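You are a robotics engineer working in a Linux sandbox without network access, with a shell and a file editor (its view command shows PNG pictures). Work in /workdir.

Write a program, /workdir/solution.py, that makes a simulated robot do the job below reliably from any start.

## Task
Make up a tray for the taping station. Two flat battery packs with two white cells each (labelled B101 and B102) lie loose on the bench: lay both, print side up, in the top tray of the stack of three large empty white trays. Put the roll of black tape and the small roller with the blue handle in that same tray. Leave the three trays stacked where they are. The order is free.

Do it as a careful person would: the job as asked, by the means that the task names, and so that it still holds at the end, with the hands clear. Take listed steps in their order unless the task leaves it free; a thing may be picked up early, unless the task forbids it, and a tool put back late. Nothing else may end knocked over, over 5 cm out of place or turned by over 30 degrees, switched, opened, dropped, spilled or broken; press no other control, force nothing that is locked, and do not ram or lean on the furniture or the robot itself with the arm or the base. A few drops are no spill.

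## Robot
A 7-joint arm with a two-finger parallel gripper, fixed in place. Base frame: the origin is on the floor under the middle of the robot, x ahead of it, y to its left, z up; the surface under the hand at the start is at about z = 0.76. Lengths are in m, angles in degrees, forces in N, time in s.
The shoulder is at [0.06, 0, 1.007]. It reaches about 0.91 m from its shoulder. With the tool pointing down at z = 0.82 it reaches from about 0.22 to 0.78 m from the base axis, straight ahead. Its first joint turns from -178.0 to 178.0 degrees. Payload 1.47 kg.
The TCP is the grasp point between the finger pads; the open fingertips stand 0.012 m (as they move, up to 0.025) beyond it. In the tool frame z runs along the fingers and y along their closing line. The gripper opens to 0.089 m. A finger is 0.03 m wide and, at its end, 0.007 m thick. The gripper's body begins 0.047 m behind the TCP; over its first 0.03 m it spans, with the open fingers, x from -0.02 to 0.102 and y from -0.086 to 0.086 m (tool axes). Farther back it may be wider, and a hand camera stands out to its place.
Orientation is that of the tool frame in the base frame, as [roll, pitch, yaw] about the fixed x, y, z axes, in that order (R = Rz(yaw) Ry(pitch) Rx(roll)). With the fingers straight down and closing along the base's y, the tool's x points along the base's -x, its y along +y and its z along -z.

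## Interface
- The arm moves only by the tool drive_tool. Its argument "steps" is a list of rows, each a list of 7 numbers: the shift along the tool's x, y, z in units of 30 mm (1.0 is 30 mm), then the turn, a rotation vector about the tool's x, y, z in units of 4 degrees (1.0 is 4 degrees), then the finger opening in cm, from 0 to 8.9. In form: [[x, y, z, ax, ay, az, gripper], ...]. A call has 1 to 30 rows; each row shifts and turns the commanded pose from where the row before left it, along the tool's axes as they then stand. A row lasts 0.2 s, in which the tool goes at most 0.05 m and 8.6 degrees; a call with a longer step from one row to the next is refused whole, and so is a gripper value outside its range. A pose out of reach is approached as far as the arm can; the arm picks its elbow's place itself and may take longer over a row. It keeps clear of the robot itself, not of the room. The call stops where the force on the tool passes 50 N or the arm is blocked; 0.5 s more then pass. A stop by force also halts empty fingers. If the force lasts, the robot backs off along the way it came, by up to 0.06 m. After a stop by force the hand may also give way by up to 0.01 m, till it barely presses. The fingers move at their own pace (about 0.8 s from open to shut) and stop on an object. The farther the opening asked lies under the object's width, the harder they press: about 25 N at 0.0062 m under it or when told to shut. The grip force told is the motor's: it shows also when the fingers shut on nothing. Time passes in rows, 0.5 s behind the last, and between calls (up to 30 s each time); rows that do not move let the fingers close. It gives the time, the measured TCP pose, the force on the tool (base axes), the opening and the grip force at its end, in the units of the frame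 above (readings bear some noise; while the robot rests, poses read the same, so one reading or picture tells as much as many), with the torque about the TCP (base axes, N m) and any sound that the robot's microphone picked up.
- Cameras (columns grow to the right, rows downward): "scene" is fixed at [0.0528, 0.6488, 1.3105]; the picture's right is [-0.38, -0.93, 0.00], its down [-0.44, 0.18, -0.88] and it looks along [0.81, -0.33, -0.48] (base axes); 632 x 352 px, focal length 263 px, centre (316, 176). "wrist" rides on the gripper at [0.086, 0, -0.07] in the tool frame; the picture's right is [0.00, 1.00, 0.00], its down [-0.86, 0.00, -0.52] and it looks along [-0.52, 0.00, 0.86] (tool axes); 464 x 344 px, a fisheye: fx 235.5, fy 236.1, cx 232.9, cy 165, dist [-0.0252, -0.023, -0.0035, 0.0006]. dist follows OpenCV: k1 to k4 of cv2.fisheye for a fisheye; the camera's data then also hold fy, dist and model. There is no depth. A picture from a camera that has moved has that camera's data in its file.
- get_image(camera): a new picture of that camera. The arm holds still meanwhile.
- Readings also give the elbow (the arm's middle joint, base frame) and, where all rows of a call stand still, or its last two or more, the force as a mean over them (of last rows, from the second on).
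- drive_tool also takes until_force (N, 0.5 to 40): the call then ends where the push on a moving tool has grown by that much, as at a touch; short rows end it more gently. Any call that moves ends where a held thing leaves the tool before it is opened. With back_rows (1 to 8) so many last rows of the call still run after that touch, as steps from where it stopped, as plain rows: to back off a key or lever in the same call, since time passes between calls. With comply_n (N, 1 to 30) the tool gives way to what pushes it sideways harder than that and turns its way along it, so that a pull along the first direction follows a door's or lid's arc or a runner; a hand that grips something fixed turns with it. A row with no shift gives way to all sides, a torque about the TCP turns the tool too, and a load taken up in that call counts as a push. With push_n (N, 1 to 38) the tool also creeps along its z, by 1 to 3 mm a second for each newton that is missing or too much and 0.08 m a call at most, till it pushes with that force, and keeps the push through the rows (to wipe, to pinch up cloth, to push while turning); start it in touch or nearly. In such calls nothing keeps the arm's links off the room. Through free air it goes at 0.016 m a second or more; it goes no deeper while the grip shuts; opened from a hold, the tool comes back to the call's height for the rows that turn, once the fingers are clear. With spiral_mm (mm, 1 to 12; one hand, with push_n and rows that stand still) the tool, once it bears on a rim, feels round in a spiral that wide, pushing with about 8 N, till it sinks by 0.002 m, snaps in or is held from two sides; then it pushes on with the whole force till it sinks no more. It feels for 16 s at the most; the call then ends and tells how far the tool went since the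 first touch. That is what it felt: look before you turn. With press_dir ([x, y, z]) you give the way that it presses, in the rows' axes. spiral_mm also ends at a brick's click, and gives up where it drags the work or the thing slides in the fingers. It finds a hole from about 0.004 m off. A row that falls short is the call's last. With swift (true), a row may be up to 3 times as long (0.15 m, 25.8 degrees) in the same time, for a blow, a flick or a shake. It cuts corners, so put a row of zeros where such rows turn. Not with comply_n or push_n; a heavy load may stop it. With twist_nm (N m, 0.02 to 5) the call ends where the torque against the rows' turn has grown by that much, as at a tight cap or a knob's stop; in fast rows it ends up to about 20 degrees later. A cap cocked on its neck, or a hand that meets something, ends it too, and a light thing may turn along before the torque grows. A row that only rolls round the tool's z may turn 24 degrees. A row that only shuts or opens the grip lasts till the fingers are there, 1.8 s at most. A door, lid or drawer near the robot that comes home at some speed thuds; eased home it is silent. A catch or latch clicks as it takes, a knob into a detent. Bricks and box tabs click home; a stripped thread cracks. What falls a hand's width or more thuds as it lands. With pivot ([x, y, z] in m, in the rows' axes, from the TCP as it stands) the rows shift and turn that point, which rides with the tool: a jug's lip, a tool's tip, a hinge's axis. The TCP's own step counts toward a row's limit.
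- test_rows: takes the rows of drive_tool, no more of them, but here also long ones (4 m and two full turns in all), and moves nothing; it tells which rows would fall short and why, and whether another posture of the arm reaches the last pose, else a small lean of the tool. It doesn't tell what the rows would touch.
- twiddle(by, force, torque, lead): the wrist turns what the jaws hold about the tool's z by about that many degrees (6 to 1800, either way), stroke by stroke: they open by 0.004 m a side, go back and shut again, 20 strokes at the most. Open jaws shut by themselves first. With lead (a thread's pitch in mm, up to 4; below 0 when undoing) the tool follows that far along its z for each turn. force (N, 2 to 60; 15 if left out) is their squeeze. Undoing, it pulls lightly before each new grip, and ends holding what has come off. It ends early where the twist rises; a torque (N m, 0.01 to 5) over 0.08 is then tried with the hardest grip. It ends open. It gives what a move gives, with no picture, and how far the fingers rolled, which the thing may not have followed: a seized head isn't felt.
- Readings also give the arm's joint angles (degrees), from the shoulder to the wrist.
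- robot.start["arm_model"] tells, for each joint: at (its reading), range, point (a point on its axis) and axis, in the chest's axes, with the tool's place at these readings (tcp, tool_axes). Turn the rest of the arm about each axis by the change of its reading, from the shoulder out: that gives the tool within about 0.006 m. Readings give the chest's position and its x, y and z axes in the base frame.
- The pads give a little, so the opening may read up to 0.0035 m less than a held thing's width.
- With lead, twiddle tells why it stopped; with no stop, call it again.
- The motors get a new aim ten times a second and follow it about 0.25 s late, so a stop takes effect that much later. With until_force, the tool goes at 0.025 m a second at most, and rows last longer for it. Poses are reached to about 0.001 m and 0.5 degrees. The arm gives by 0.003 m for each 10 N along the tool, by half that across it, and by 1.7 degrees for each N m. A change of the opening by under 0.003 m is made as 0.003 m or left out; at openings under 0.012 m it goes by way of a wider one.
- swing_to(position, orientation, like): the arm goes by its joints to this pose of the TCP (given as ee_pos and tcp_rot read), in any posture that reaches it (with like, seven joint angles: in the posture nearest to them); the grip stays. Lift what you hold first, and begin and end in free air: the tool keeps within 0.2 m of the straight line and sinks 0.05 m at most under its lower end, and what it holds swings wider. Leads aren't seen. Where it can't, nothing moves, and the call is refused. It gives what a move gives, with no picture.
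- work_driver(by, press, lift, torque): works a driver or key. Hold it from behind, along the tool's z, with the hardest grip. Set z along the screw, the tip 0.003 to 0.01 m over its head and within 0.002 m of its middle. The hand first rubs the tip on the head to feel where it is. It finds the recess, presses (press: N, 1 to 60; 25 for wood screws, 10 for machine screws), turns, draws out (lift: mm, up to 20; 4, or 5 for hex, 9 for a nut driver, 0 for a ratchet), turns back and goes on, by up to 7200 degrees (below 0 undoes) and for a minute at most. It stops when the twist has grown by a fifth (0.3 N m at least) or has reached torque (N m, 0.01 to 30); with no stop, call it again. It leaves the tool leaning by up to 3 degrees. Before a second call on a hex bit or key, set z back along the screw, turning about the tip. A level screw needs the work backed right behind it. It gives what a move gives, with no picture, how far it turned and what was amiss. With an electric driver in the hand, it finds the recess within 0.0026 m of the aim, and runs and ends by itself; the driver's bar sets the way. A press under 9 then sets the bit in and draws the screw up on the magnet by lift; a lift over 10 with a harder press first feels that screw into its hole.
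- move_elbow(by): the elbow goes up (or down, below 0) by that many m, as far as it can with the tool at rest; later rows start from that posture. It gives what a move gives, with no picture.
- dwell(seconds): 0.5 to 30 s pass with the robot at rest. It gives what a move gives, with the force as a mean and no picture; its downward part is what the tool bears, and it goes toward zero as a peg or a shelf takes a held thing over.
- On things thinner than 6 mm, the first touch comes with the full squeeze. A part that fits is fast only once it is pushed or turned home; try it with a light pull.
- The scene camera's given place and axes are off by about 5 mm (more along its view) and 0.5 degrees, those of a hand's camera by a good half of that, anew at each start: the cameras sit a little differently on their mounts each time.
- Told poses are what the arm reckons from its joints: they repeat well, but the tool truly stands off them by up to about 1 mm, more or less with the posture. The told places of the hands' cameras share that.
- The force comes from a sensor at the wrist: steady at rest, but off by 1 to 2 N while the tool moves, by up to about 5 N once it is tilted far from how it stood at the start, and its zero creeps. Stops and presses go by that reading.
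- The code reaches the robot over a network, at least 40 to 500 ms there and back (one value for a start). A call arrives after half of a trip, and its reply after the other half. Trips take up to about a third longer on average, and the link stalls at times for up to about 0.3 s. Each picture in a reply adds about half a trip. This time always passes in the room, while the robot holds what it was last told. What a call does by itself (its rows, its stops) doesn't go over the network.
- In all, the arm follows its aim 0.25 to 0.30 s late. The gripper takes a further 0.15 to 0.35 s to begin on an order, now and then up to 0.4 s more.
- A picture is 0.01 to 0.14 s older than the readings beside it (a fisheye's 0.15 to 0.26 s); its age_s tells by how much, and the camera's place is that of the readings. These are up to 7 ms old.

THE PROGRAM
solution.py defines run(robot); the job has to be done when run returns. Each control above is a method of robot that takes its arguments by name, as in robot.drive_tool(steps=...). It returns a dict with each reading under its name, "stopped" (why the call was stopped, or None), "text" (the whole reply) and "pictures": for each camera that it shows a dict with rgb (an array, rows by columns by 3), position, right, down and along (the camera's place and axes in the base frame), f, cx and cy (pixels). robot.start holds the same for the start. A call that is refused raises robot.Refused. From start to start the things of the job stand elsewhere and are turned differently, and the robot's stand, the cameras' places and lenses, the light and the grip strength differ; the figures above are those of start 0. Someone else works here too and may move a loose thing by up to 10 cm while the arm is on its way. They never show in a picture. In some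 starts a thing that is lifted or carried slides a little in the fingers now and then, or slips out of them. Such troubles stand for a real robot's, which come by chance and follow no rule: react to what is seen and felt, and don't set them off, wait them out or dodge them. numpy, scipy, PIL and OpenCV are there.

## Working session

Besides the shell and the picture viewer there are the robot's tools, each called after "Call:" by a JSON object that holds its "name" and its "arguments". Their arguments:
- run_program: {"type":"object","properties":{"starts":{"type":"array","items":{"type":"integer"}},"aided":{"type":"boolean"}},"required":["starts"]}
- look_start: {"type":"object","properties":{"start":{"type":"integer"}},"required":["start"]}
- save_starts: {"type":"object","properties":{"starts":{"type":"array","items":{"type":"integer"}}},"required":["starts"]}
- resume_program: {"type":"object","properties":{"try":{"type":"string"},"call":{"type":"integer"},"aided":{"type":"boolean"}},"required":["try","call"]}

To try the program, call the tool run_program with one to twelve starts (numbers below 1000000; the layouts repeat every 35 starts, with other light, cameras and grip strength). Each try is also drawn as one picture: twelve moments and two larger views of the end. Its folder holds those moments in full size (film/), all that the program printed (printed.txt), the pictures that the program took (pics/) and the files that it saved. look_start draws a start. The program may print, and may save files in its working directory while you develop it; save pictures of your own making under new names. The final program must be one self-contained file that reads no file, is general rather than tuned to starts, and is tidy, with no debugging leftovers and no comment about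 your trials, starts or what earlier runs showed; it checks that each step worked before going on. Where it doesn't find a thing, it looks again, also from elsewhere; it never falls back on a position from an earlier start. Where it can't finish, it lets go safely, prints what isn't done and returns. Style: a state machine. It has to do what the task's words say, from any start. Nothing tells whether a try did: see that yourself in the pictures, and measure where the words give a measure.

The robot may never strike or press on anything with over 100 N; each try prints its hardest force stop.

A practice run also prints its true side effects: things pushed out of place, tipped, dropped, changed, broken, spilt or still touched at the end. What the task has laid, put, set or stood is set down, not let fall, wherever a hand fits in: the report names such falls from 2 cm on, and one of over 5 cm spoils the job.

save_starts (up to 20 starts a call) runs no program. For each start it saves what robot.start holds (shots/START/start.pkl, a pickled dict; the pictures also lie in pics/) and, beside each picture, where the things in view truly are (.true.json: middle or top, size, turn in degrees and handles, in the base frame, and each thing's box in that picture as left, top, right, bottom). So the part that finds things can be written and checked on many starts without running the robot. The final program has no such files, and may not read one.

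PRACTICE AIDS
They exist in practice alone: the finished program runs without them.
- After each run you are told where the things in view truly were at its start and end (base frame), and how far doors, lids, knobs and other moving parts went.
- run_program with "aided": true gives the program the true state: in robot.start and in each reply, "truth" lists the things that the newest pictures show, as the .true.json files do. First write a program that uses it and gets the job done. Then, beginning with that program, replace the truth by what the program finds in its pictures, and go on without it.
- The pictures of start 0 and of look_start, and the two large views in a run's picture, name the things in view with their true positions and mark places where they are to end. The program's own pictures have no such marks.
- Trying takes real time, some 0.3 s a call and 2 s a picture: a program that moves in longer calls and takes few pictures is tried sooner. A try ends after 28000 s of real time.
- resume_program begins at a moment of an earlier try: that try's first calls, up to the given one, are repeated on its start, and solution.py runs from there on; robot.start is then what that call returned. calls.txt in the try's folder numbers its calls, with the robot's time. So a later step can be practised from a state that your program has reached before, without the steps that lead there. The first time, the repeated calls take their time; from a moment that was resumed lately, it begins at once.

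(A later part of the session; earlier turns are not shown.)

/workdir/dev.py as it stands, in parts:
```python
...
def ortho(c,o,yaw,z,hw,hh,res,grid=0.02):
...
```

```bash
cd /workdir && ls && cat p1_base.py
```

```text
b1.py
b2.py
b3.py
dev.py
e1.py
e2.py
e3.py
e4.py
e5.py
e6.py
grid.py
lib0.py
mont.py
p1_base.py
pics
runs
shots
solution.py
start0
tab.py
v
"""Make up a tray: two battery packs, a roll of tape and a roller go into the top tray.

The tape and the roller are gripped from above. A pack is wider than the jaws, so it is
pushed round and part way over the bench's edge, taken by its faces, stood on its far edge
in a pocket of the tray and let down on the lower finger.

Lengths are in m and angles in radians. The bench frame has its origin on the front edge,
before the tray's middle: u runs to the right, v away from the robot, and z up from the top.
"""
import heapq
from dataclasses import dataclass

import cv2
import numpy as np
from scipy import ndimage
from scipy.optimize import least_squares
from scipy.spatial.transform import Rotation

rad = np.radians
UP = np.array([0.0, 0.0, 1.0])

NOMINAL_TOP = 0.76
FULLY_OPEN = 0.089
FINGER_HALF_WIDTH = 0.015
FINGER_THICKNESS = 0.0063


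class Setback(Exception):
    """A step did not work; the state machine decides what to try next."""


class Dropped(Setback):
    """The held thing has left the fingers."""


# ---------------------------------------------------------------- geometry

def unit(vector):
    vector = np.asarray(vector, float)
    return vector / np.linalg.norm(vector)


def wrap(angle, period=2 * np.pi):
    return (angle + period / 2) % period - period / 2


def heading(azimuth):
    return np.array([np.cos(azimuth), np.sin(azimuth), 0.0])


def azimuth_of(vector):
    return float(np.arctan2(vector[1], vector[0]))


def spin(angle):
    """Rotation about the vertical."""
    c, s = np.cos(angle), np.sin(angle)
    return np.array([[c, -s, 0.0], [s, c, 0.0], [0.0, 0.0, 1.0]])


def turn(rotation_vector):
    return Rotation.from_rotvec(rotation_vector).as_matrix()


def turn_vector(matrix):
    return Rotation.from_matrix(matrix).as_rotvec()


def at_height(point, z):
    return np.array([point[0], point[1], z])


def from_above(azimuth, lean=0.0):
    """Tool axes with a level closing line; fingers and camera lean out towards the azimuth."""
    x = heading(azimuth) * np.cos(lean) + UP * np.sin(lean)
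    z = heading(azimuth) * np.sin(lean) - UP * np.cos(lean)
    return np.column_stack([x, np.cross(z, x), z])


def from_side(azimuth, dip, side):
    """Tool axes with one finger over the other; side 1 has the camera on the left."""
    z = heading(azimuth) * np.cos(dip) - UP * np.sin(dip)
    y = side * (heading(azimuth) * np.sin(dip) + UP * np.cos(dip))
    return np.column_stack([np.cross(y, z), y, z])


def tip_length(opening):
    """How far the fingertips stand beyond the TCP."""
    return float(np.interp(opening, [0.0, 0.02, 0.04, 0.06, 0.08, 0.089],
                           [0.0245, 0.0253, 0.0243, 0.0213, 0.0157, 0.012]))


# ---------------------------------------------------------------- the arm

class Kinematics:
    """The arm's own model, used to choose postures and the ways between them."""

    EASE = np.array([0.0, 0.0, 1.0, 0.0, 0.5, 0.0, 0.0])
    WRIST_SEEDS = rad([(0, 45), (0, -30), (-90, 80), (90, 80)])

    def __init__(self, start):
        model = start["arm_model"]
        chest, origin = np.array(start["chest axes"]).T, np.array(start["chest position"])
        self.zero = rad(model["at"])
        self.low, self.high = rad(model["range"]).T
        self.points = np.array(model["point"]) @ chest.T + origin
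        self.axes = np.array([unit(chest @ axis) for axis in model["axis"]])
        self.skews = [np.cross(np.eye(3), axis) for axis in self.axes]
        self.tcp = chest @ model["tcp"] + origin
        self.tool = turn(turn_vector(chest @ np.array(model["tool_axes"]).T))
        self.shoulder = self.points[0]
        shoulder, elbow, wrist, flange = self.points[[0, 3, 5, 6]]
        self.stretch = np.linalg.norm(elbow - shoulder) + np.linalg.norm(wrist - elbow)
        self.wrist_offset = np.linalg.norm(flange - wrist)
        self.hand_length = np.linalg.norm(self.tcp - flange)

    def forward(self, joints):
        """The TCP's place and axes, its Jacobian and the places of the joints."""
        axes, shift = np.eye(3), np.zeros(3)
        places, directions = [], []
        for point, axis, skew, angle in zip(self.points, self.axes, self.skews, joints - self.zero):
            places.append(axes @ point + shift)
            directions.append(axes @ axis)
            axes = axes @ (np.eye(3) + np.sin(angle) * skew + (1 - np.cos(angle)) * skew @ skew)
            shift = places[-1] - axes @ point
        place, places, directions = axes @ self.tcp + shift, np.array(places), np.array(directions)
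        jacobian = np.vstack([np.cross(directions, place - places).T, directions.T])
        return place, axes @ self.tool, jacobian, places

    def spare_reach(self, place, axes):
        """By how much the arm is short of being stretched out at this pose."""
        flange = place - self.hand_length * axes[:, 2] - self.shoulder
        along = flange @ axes[:, 2]
        across = np.sqrt(max(flange @ flange - along ** 2, 0.0))
        return self.stretch - np.hypot(along, across - self.wrist_offset)

    def strain(self, joints):
        """Residuals that keep the elbow up and the joints off their limits, and their slopes."""
        over = joints - np.clip(joints, self.low + 0.3, self.high - 0.3)
        slopes = np.vstack([np.diag(self.EASE), np.diag(6.0 * (over != 0))])
        return np.concatenate([self.EASE * joints, 6.0 * over]), slopes

    def solve(self, place, axes, seed, relax=25):
        """A posture for the pose near the seed, eased for some steps; None if there is none."""
        joints = np.array(seed, float)
        for step in range(relax + 30):
            here, here_axes, jacobian, _ = self.forward(joints)
            jacobian[3:] *= 0.3
            error = np.concatenate([place - here, 0.3 * turn_vector(axes @ here_axes.T)])
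            if step >= relax and np.linalg.norm(error) < 3e-4:
                return joints if self.low[6] + 0.08 < joints[6] < self.high[6] - 0.08 else None
            strain, slopes = self.strain(joints)
            weight = 1e-4 * (step < relax)
            damping = (2e-5 + weight + 0.1 * error @ error) * np.eye(7)
            change = np.linalg.solve(jacobian.T @ jacobian + weight * slopes.T @ slopes + damping,
                                     jacobian.T @ error - weight * slopes.T @ strain)
            joints += change / max(1.0, np.abs(change).max() / 0.5)
            joints[:6] = np.clip(joints[:6], self.low[:6] + 0.08, self.high[:6] - 0.08)
            joints[6] = wrap(joints[6])
        return None

    def postures(self, place, axes):
        """Postures for the pose as (cost, joints), the easiest first."""
        bearing = azimuth_of(place - self.hand_length * axes[:, 2] - self.shoulder)
        found = []
        for roll, bend in self.WRIST_SEEDS:
            seed = np.array([bearing, 0.5, 0.0, 1.9, roll, bend, 0.0])
            rest = self.forward(seed)[1].T @ axes
            seed[6] = np.arctan2(rest[1, 0] - rest[0, 1], rest[0, 0] + rest[1, 1])
            joints = self.solve(place, axes, seed)
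            if joints is not None and self.forward(joints)[3][3, 2] > self.shoulder[2] - 0.02:
                if all(np.abs(joints - other).max() > 0.3 for _, other in found):
                    found.append((float(np.sum(self.strain(joints)[0] ** 2)), joints))
        return sorted(found, key=lambda entry: entry[0])

    def track(self, first, last, poses, stiffness):
        """Smooth postures along the poses; stiffness weighs tilts about the tool's x, y, z."""
        count = len(poses)
        path = np.linspace(first, last, count + 2)
        bends = 2 * np.eye(count) - np.eye(count, k=1) - np.eye(count, k=-1)
        for _ in range(30):
            matrix = np.kron(bends, np.eye(7)) + 0.1 * np.eye(7 * count)
            pull = path[:-2] - 2 * path[1:-1] + path[2:]
            for i, (place, axes) in enumerate(poses):
                here, here_axes, jacobian, _ = self.forward(path[i + 1])
                weights = np.diag(stiffness) @ axes.T
                strain, slopes = self.strain(path[i + 1])
                rows = np.vstack([60 * jacobian[:3], weights @ jacobian[3:], 0.2 * slopes])
                error = np.concatenate([60 * (place - here),
                                        weights @ turn_vector(axes @ here_axes.T), -0.2 * strain])
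                matrix[7 * i:7 * i + 7, 7 * i:7 * i + 7] += rows.T @ rows
                pull[i] += rows.T @ error
            change = np.linalg.solve(matrix, pull.ravel()).reshape(count, 7)
            path[1:-1] += change / max(1.0, np.abs(change).max() / 0.25)
            path[1:-1] = np.clip(path[1:-1], self.low + 0.06, self.high - 0.06)
            if np.abs(change).max() < 0.005:
                break
        return path

    def thin_out(self, path, tolerance):
        """The postures of a path that straight joint moves need to stay within the tolerance."""
        def marks(joints):
            place, axes, _, _ = self.forward(joints)
            return place + 0.08 * np.vstack([np.zeros(3), axes.T])

        wanted = [marks(joints) for joints in path]
        kept, i = [], 0
        while i < len(path) - 1:
            j = len(path) - 1
            while j > i + 1 and any(np.abs(marks(joints) - wanted[i + k]).max() > tolerance for k, joints
                                    in enumerate(np.linspace(path[i], path[j], j - i + 1))):
                j -= 1
            kept.append(path[j])
            i = j
        return kept


class Arm:
    """Moves in the bench frame, each checked against the readings."""

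    def __init__(self, robot):
        self.robot = robot
        self.model = Kinematics(robot.start)
        self.origin, self.frame = NOMINAL_TOP * UP, np.eye(3)
        self.grip = min(robot.start["opening"], FULLY_OPEN)
        self.least_hold = None
        self._read(robot.start)

    def _read(self, reply):
        self.joints = rad(reply["joint angles"])
        self.opening = reply["opening"]
        self.force = self.frame.T @ reply["ft_force"]
        self.measured = self.frame.T @ (np.array(reply["ee_pos"]) - self.origin)
        self.place = self.measured
        self.axes = self.frame.T @ Rotation.from_euler("xyz", reply["tcp_rot"], degrees=True).as_matrix()
        stopped = reply["stopped"] or ""
        if self.least_hold is not None and self.opening < self.least_hold:
            self.least_hold = None
            raise Dropped("it slipped out of the fingers")
        return stopped

    def _call(self, control, **arguments):
        try:
            return self._read(control(**arguments))
        except self.robot.Refused as refusal:
            raise Setback(f"a move was refused: {refusal}") from refusal

    def move_frame(self, origin, angle):
        """Put the frame's origin at a point of the present frame and turn it by the angle."""
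        self.origin, self.frame = self.origin + self.frame @ origin, self.frame @ spin(angle)
        self.place, self.axes = spin(-angle) @ (self.place - origin), spin(-angle) @ self.axes

    def in_base(self, place, axes):
        return self.origin + self.frame @ place, self.frame @ axes

    def in_bench(self, place, axes):
        return self.frame.T @ (place - self.origin), self.frame.T @ axes

    @property
    def shoulder(self):
        return self.frame.T @ (self.model.shoulder - self.origin)

    def bearing(self, place):
        return azimuth_of(place[:2] - self.shoulder[:2])

    def spare_reach(self, place, axes):
        return self.model.spare_reach(*self.in_base(place, axes))

    def postures(self, place, axes):
        return self.model.postures(*self.in_base(place, axes))

    def follow(self, joints, poses):
        """The posture that the arm drifts into along the poses; None if it can't keep to them."""
        for pose in poses:
            before, joints = joints, self.model.solve(*self.in_base(*pose), joints, relax=0)
            if joints is None or np.abs(joints - before).max() > 1.2:
                return None
        return joints

    def _rows(self, poses, step, swivel):
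        rows, reached = [], []
        place, axes = self.place, self.axes
        for goal, goal_axes in poses:
            twist = turn_vector(axes.T @ goal_axes)
            count = int(max(1, np.ceil(np.linalg.norm(goal - place) / step),
                            np.ceil(np.linalg.norm(twist) / swivel)))
            shift = (goal - place) / count
            for _ in range(count):
                row = [*(axes.T @ shift / 0.03), *(twist / count / rad(4)), min(100 * self.grip, 8.9)]
                rows.append([float(value) for value in row])
                place, axes = place + shift, axes @ turn(twist / count)
                reached.append((place, axes))
        return rows, reached

    def can_glide(self, poses):
        rows, _ = self._rows(poses, 0.03, rad(15))
        return "fall short" not in self.robot.test_rows(steps=rows[:30])["text"]

    def glide(self, poses, step=0.025, swivel=rad(7), touch=None):
        """Go through the poses on straight lines. True if a touch of that force ended it."""
        rows, reached = self._rows(poses, step, swivel)
        options = {} if touch is None else {"until_force": touch}
        for first in range(0, len(rows), 30):
            axes_before = self.axes
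            stopped = self._call(self.robot.drive_tool, steps=rows[first:first + 30], **options)
            place, axes = reached[first:first + 30][-1]
            if "as much as was asked" in stopped:
                if np.allclose(axes, axes_before, atol=1e-6):
                    self.axes = axes
                return True
            if stopped or np.linalg.norm(self.measured - place) > 0.006:
                raise Setback(f"the hand did not get there ({stopped or 'it fell short'})")
            self.place, self.axes = place, axes
        return False

    def shift(self, by, **options):
        return self.glide([(self.place + by, self.axes)], **options)

        if abs(opening - self.grip) > 1e-4 or abs(opening - self.opening) > 0.003:
            self.grip = opening
            place, axes = self.place, self.axes
            rows, _ = self._rows([(place, axes)] * 3, 1.0, 1.0)
            if not self._call(self.robot.drive_tool, steps=rows):
                self.place, self.axes = place, axes

    def swing(self, joints, via=(), stiffness=(0.2, 0.2, 0.0), tolerance=0.045):
        """Go to the posture by the joints, the TCP keeping to straight lines through the via points."""
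        goal, goal_axes = self.in_bench(*self.model.forward(joints)[:2])
        corners = np.array([self.place, *via, goal])
        lengths = np.concatenate([[0], np.cumsum(np.linalg.norm(np.diff(corners, axis=0), axis=1) + 1e-6)])
        twist = turn_vector(self.axes.T @ goal_axes)
        poses = []
        for share in np.linspace(0, 1, 16)[1:-1]:
            place = np.array([np.interp(share * lengths[-1], lengths, column) for column in corners.T])
            poses.append(self.in_base(place, self.axes @ turn(share * twist)))
        path = self.model.track(self.joints, joints, poses, stiffness)
        for posture in self.model.thin_out(path, tolerance):
            place, axes = self.model.forward(posture)[:2]
            stopped = self._call(self.robot.swing_to, position=place.tolist(),
                                 orientation=Rotation.from_matrix(axes).as_euler("xyz", degrees=True).tolist(),
                                 like=np.degrees(posture).tolist())
            if stopped:
                raise Setback(f"the swing was stopped ({stopped})")
            self.place, self.axes = self.in_bench(place, axes)
```

```bash
cd /workdir && cat dev.py && cat e6.py && cat grid.py
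```

```text
import json,pickle,numpy as np,cv2
def truth(s):
    T={}
    for c in('scene','wrist'):
        for t in json.load(open(f'shots/{s}/pics/000_{c}.true.json'))['things']:
            T[(t['name'],tuple(t['centre']))]=t
    return list(T.values())
def start(s): return pickle.load(open(f'shots/{s}/start.pkl','rb'))
def project(c,P):
    d=P-np.array(c['position']);x=d@np.array(c['right']);y=d@np.array(c['down']);z=d@np.array(c['along'])
    if c.get('model')=='fisheye':
        r=np.hypot(x,y)+1e-12;t=np.arctan2(r,z);k=c['dist'];td=t*(1+k[0]*t**2+k[1]*t**4+k[2]*t**6+k[3]*t**8)
        return np.stack([c['cx']+c['f']*td*x/r,c['cy']+c['fy']*td*y/r],-1),t<1.1
    return np.stack([c['cx']+c['f']*x/z,c['cy']+c['f']*y/z],-1),z>0.05
def bench(s):
    t=[t for t in truth(s) if t['name']=='large tray'][0]
    a=np.radians(t['yaw']+90);n=np.array([np.cos(a),np.sin(a)]);u=np.array([n[1],-n[0]])
    return np.array(t['centre'][:2]),u,n
def pic(path):
    c=json.load(open(path+'.json'));c={k:(np.array(v) if isinstance(v,list) else v) for k,v in c.items()};c['rgb']=cv2.imread(path+'.png')[:,:,::-1].copy();return c
def ortho(c,o,yaw,z,hw,hh,res,grid=0.02):
    U,V=np.meshgrid(np.arange(-hw,hw,res),np.arange(hh,-hh,-res));a=np.radians(yaw)
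    P=np.dstack([o[0]+U*np.cos(a)-V*np.sin(a),o[1]+U*np.sin(a)+V*np.cos(a),0*U+z])
    p,ok=project(c,P);p=p.astype('f4');m=cv2.remap(c['rgb'],p[...,0],p[...,1],cv2.INTER_CUBIC)[:,:,::-1].copy()
    for x in np.arange(-1,1,grid):
        for y in np.arange(-1,1,grid):
            cv2.circle(m,(int(round((x+hw)/res)),int(round((hh-y)/res))),3 if abs(x)+abs(y)<1e-6 else 1,(0,0,255),-1)
    return m
import pickle
def things(d,name): return [x for x in d['truth'] if x['name']==name]
def run(robot):
    a=Arm(robot);out=[]
    def snap(tag):
        d=robot.get_image(camera='wrist');out.append((tag,d['pictures']['wrist'],d['truth'],a.in_base(a.place,a.axes)));return d
    def go(p,R):
        P=a.postures(p,R)
        if not P: return False
        z=max(p[2],a.place[2],0.15)
        a.swing(P[0][1],[at_height(a.place,z),at_height(p,z)]);return True
    def view(t,h,tag,az=None):
        az=a.bearing(t) if az is None else az
        for lean in(0.35,0.55,0.75):
            R=from_above(az,lean);cam=at_height(t,h)-heading(az)*h*np.tan(lean-0.35);p=cam-R@[0.086,0,-0.07]
            if a.spare_reach(p,R)>0.02 and go(p,R): return snap(tag)
        print('no view',tag)
    for az in(0,0.9):
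        go(at_height(a.shoulder,0.39)+heading(az)*0.36,from_above(az,0.75));snap('survey')
    t=things(robot.start,'large tray')[0];c=np.array(t['centre']);az=rad(t['yaw']+90);n=heading(az);u=heading(az-np.pi/2)
    view(c-0.02*n,0.42,'tray',az)
    view(c+0.02*n,0.22,'fingers',az)
    view(c-0.14*n-0.38*u,0.42,'left')
    T=things(robot.start,'insulating tape')+sorted(things(robot.start,'plain battery pack'),key=lambda t:t['centre']@u)+things(robot.start,'tape roller')
    for i,t in enumerate(T):
        if i==2: view(c-0.14*n+0.42*u,0.42,'right')
        view(np.array(t['centre']),0.24 if 'pack' in t['name'] else 0.21,t['name'].split()[-1])
    pickle.dump(out,open('data.pkl','wb'))
import sys,cv2,numpy as np
out,cols,sc=sys.argv[1],int(sys.argv[2]),float(sys.argv[3])
ims=[cv2.imread(f) for f in sys.argv[4:]]
ims=[cv2.resize(i,None,fx=sc,fy=sc,interpolation=cv2.INTER_CUBIC if sc>1 else cv2.INTER_AREA) for i in ims]
for i,f in zip(ims,sys.argv[4:]): cv2.putText(i,f.split('/')[-1][:-4],(4,14),0,0.5,(0,255,255))
h=max(i.shape[0] for i in ims);w=max(i.shape[1] for i in ims)
ims=[np.pad(i,((0,h-i.shape[0]),(0,w-i.shape[1]),(0,0))) for i in ims]
while len(ims)%cols: ims.append(ims[0]*0)
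cv2.imwrite(out,np.vstack([np.hstack(ims[i:i+cols]) for i in range(0,len(ims),cols)]))
```

```bash
cd /workdir && ls runs/012_start1 runs/012_start1/pics && python3 grid.py v/a.png 4 1 runs/012_start1/pics/*wrist.png && nproc && free -g | head -2
```

```text
runs/012_start1:
calls.txt
data.pkl
film
film.png
pics
printed.txt
solution.py

runs/012_start1/pics:
000_scene.json
000_scene.png
000_wrist.json
000_wrist.png
003_wrist.json
003_wrist.png
006_wrist.json
006_wrist.png
009_wrist.json
009_wrist.png
012_wrist.json
012_wrist.png
015_wrist.json
015_wrist.png
019_wrist.json
019_wrist.png
021_wrist.json
021_wrist.png
026_wrist.json
026_wrist.png
028_wrist.json
028_wrist.png
031_wrist.json
031_wrist.png
2
               total        used        free      shared  buff/cache   available
Mem:               3           0           3           0           0           3
```

View /workdir/v/a.png

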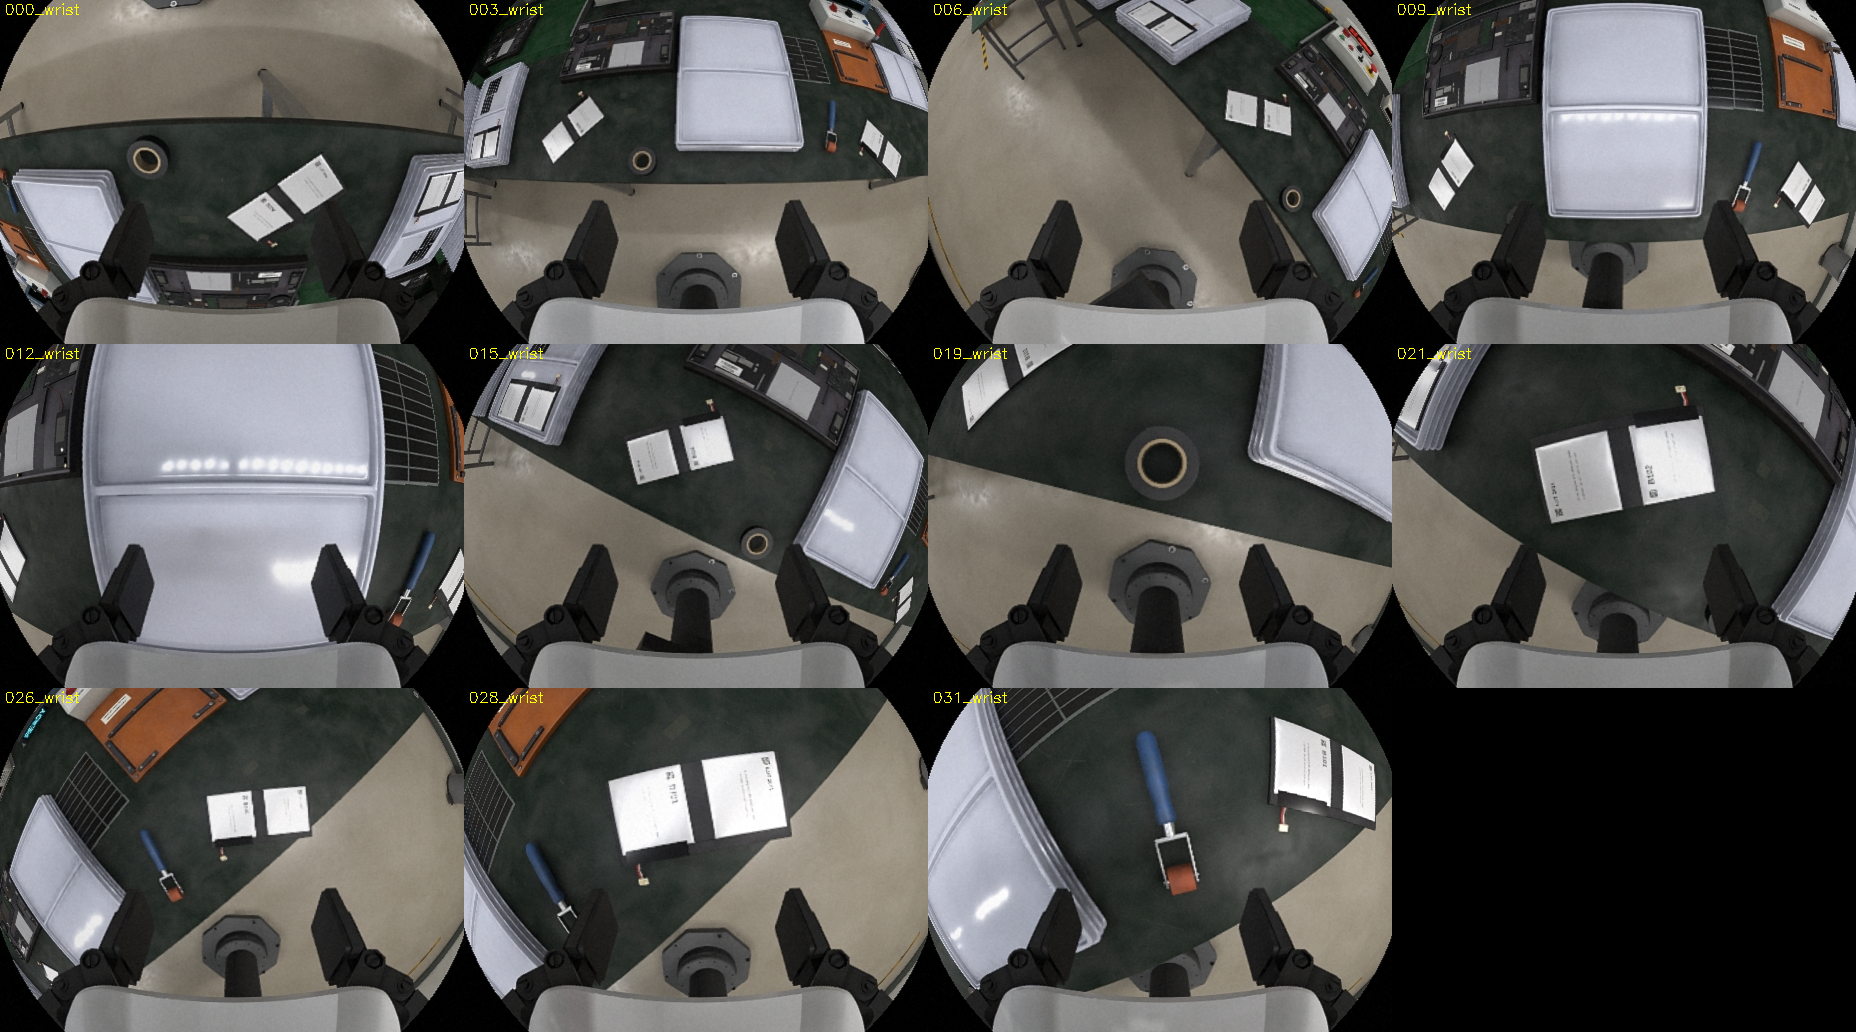

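View /workdir/start0/pics/000_scene.png

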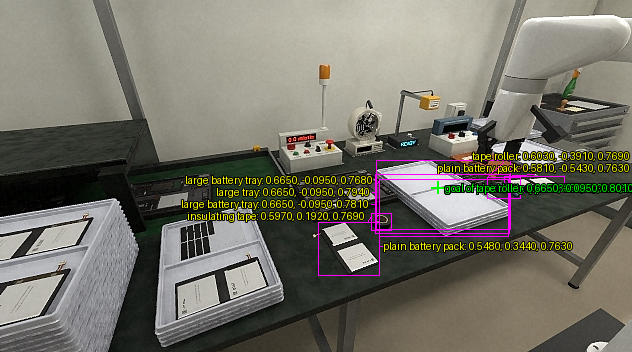

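```bash
cd /workdir && cat > vv.py <<'E'
import pickle,sys,cv2,numpy as np,glob
tags=sys.argv[2].split(',');ims=[]
for f in sorted(glob.glob('runs/012_start*/data.pkl')):
    D=pickle.load(open(f,'rb'))
    for t in tags:
        n,k=t.split(':');L=[d for d in D if d[0]==n]
        im=L[int(k)][1]['rgb'][:,:,::-1].copy();cv2.putText(im,f.split('/')[1][9:],(4,14),0,0.5,(0,255,255));ims.append(im)
cols=4
while len(ims)%cols: ims.append(ims[0]*0)
cv2.imwrite(sys.argv[1],np.vstack([np.hstack(ims[i:i+cols]) for i in range(0,len(ims),cols)]))
E
python3 vv.py v/a.png survey:0; python3 vv.py v/b.png tray:0
```

```text
(no output)
```

View /workdir/v/a.png

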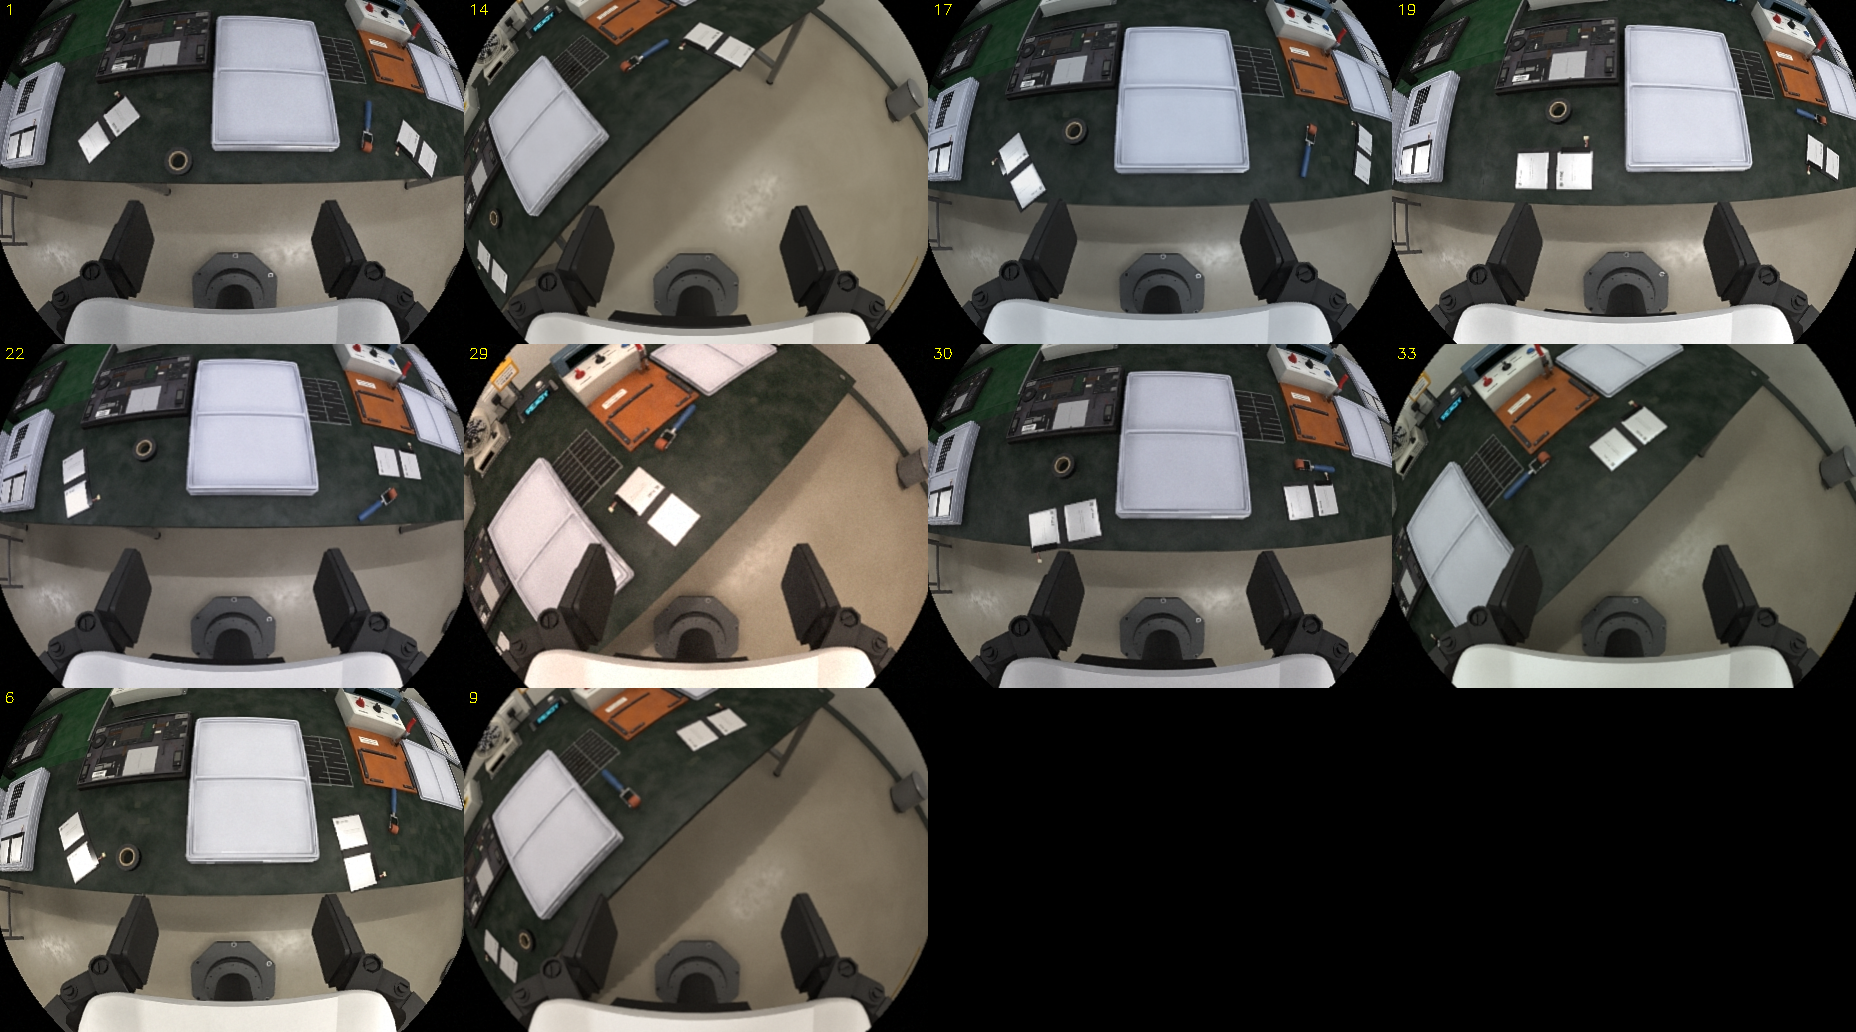

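View /workdir/v/b.png

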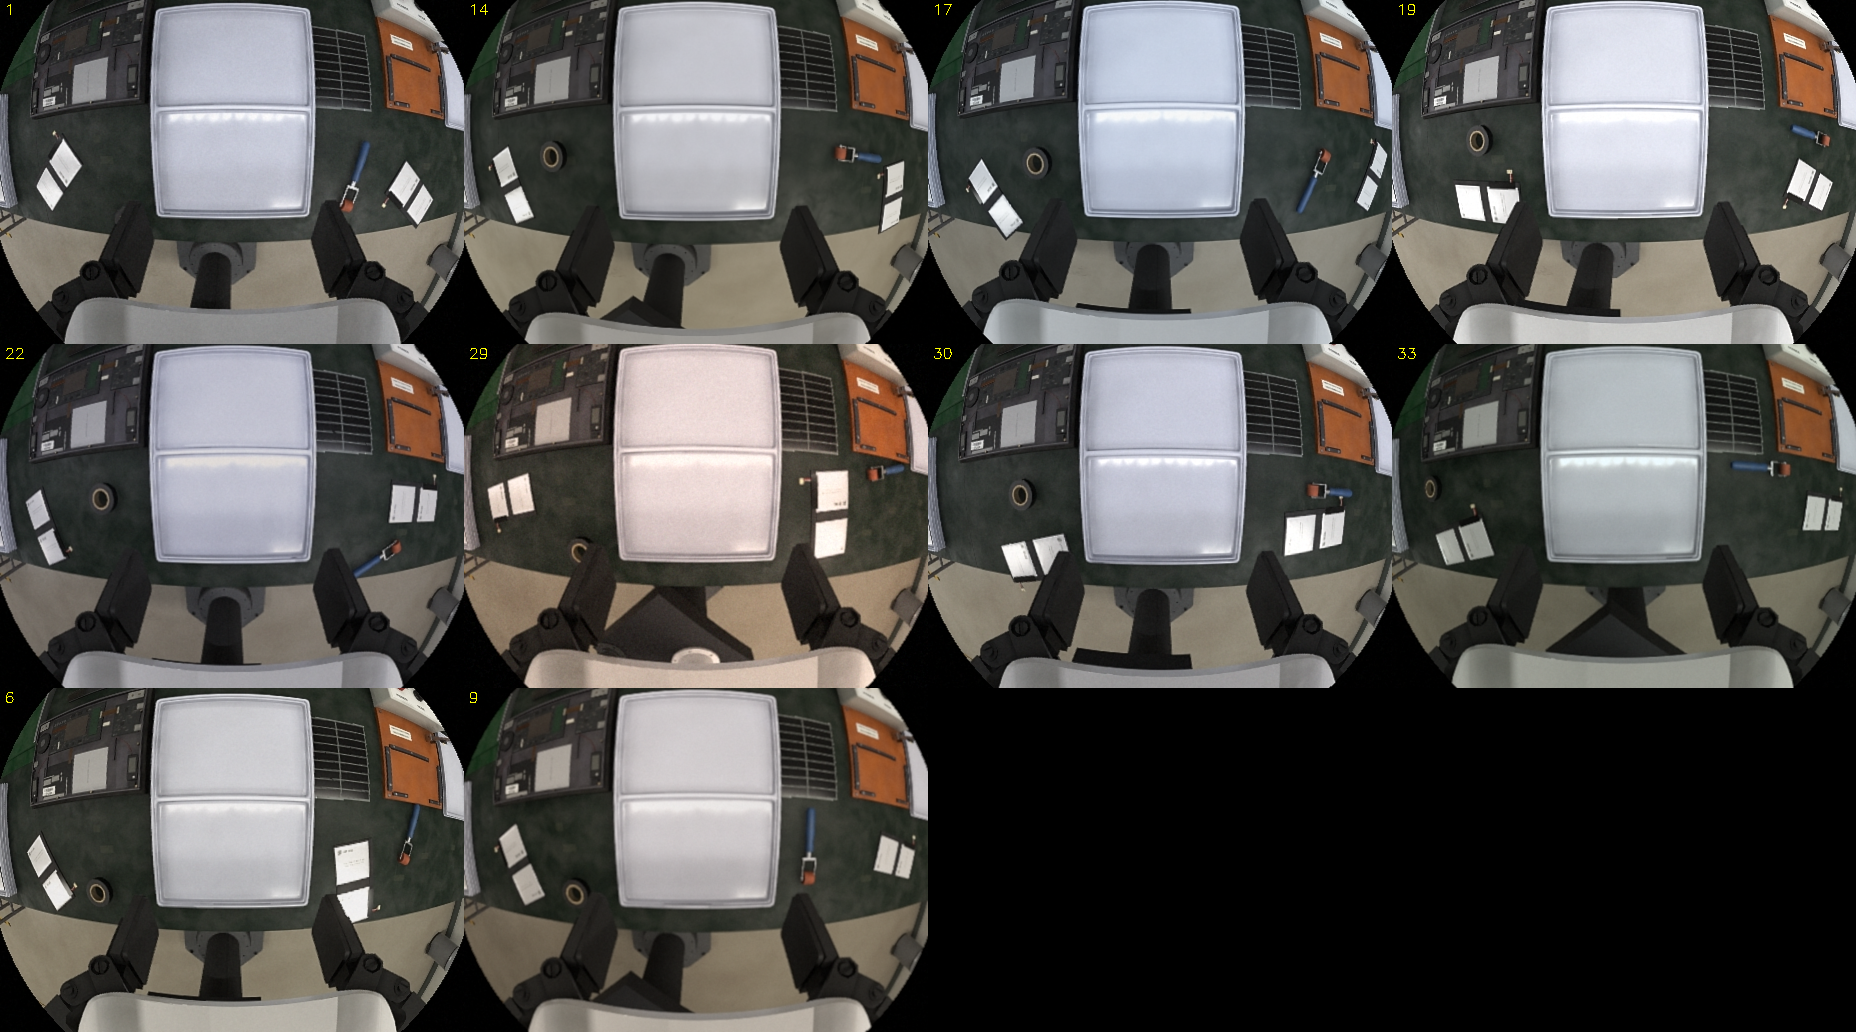

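```bash
cd /workdir && cat > vv2.py <<'E'
import pickle,sys,cv2,numpy as np,glob,dev
ims=[]
for f in sorted(glob.glob('runs/012_start*/data.pkl')):
    D=pickle.load(open(f,'rb'))
    for tag,c,T,_ in D:
        if tag!='pack': continue
        t=min([t for t in T if 'pack' in t['name']],key=lambda t:np.linalg.norm(np.array(t['centre'])-c['position']))
        im=dev.ortho(c,t['centre'],t['yaw'],0.7655,0.11,0.085,0.0006,grid=1);cv2.putText(im,f.split('/')[1][9:],(4,14),0,0.5,(0,255,255));ims.append(im)
cols=5
while len(ims)%cols: ims.append(ims[0]*0)
cv2.imwrite('v/a.png',np.vstack([np.hstack(ims[i:i+cols]) for i in range(0,len(ims),cols)]))
print(t, {k:v for k,v in c.items() if k!='rgb'})
E
python3 vv2.py
```

```text
{'name': 'plain battery pack', 'centre': [0.894, -0.036, 0.763], 'size': [0.19, 0.095, 0.006], 'yaw': -55.0, 'tilt': 0, 'foot_top_z': [0.76, 0.765]} {'position': array([0.702 , 0.193 , 0.9687]), 'right': array([ 0.2864, -0.9581,  0.0034]), 'down': array([-0.9397, -0.2801,  0.1963]), 'along': array([-0.1871, -0.0593, -0.9805]), 'f': 235.5, 'cx': 232.9, 'cy': 165.0, 'fy': 236.1, 'dist': array([-0.0252, -0.023 , -0.0035,  0.0006]), 'model': 'fisheye', 'age_s': 0.219}
```

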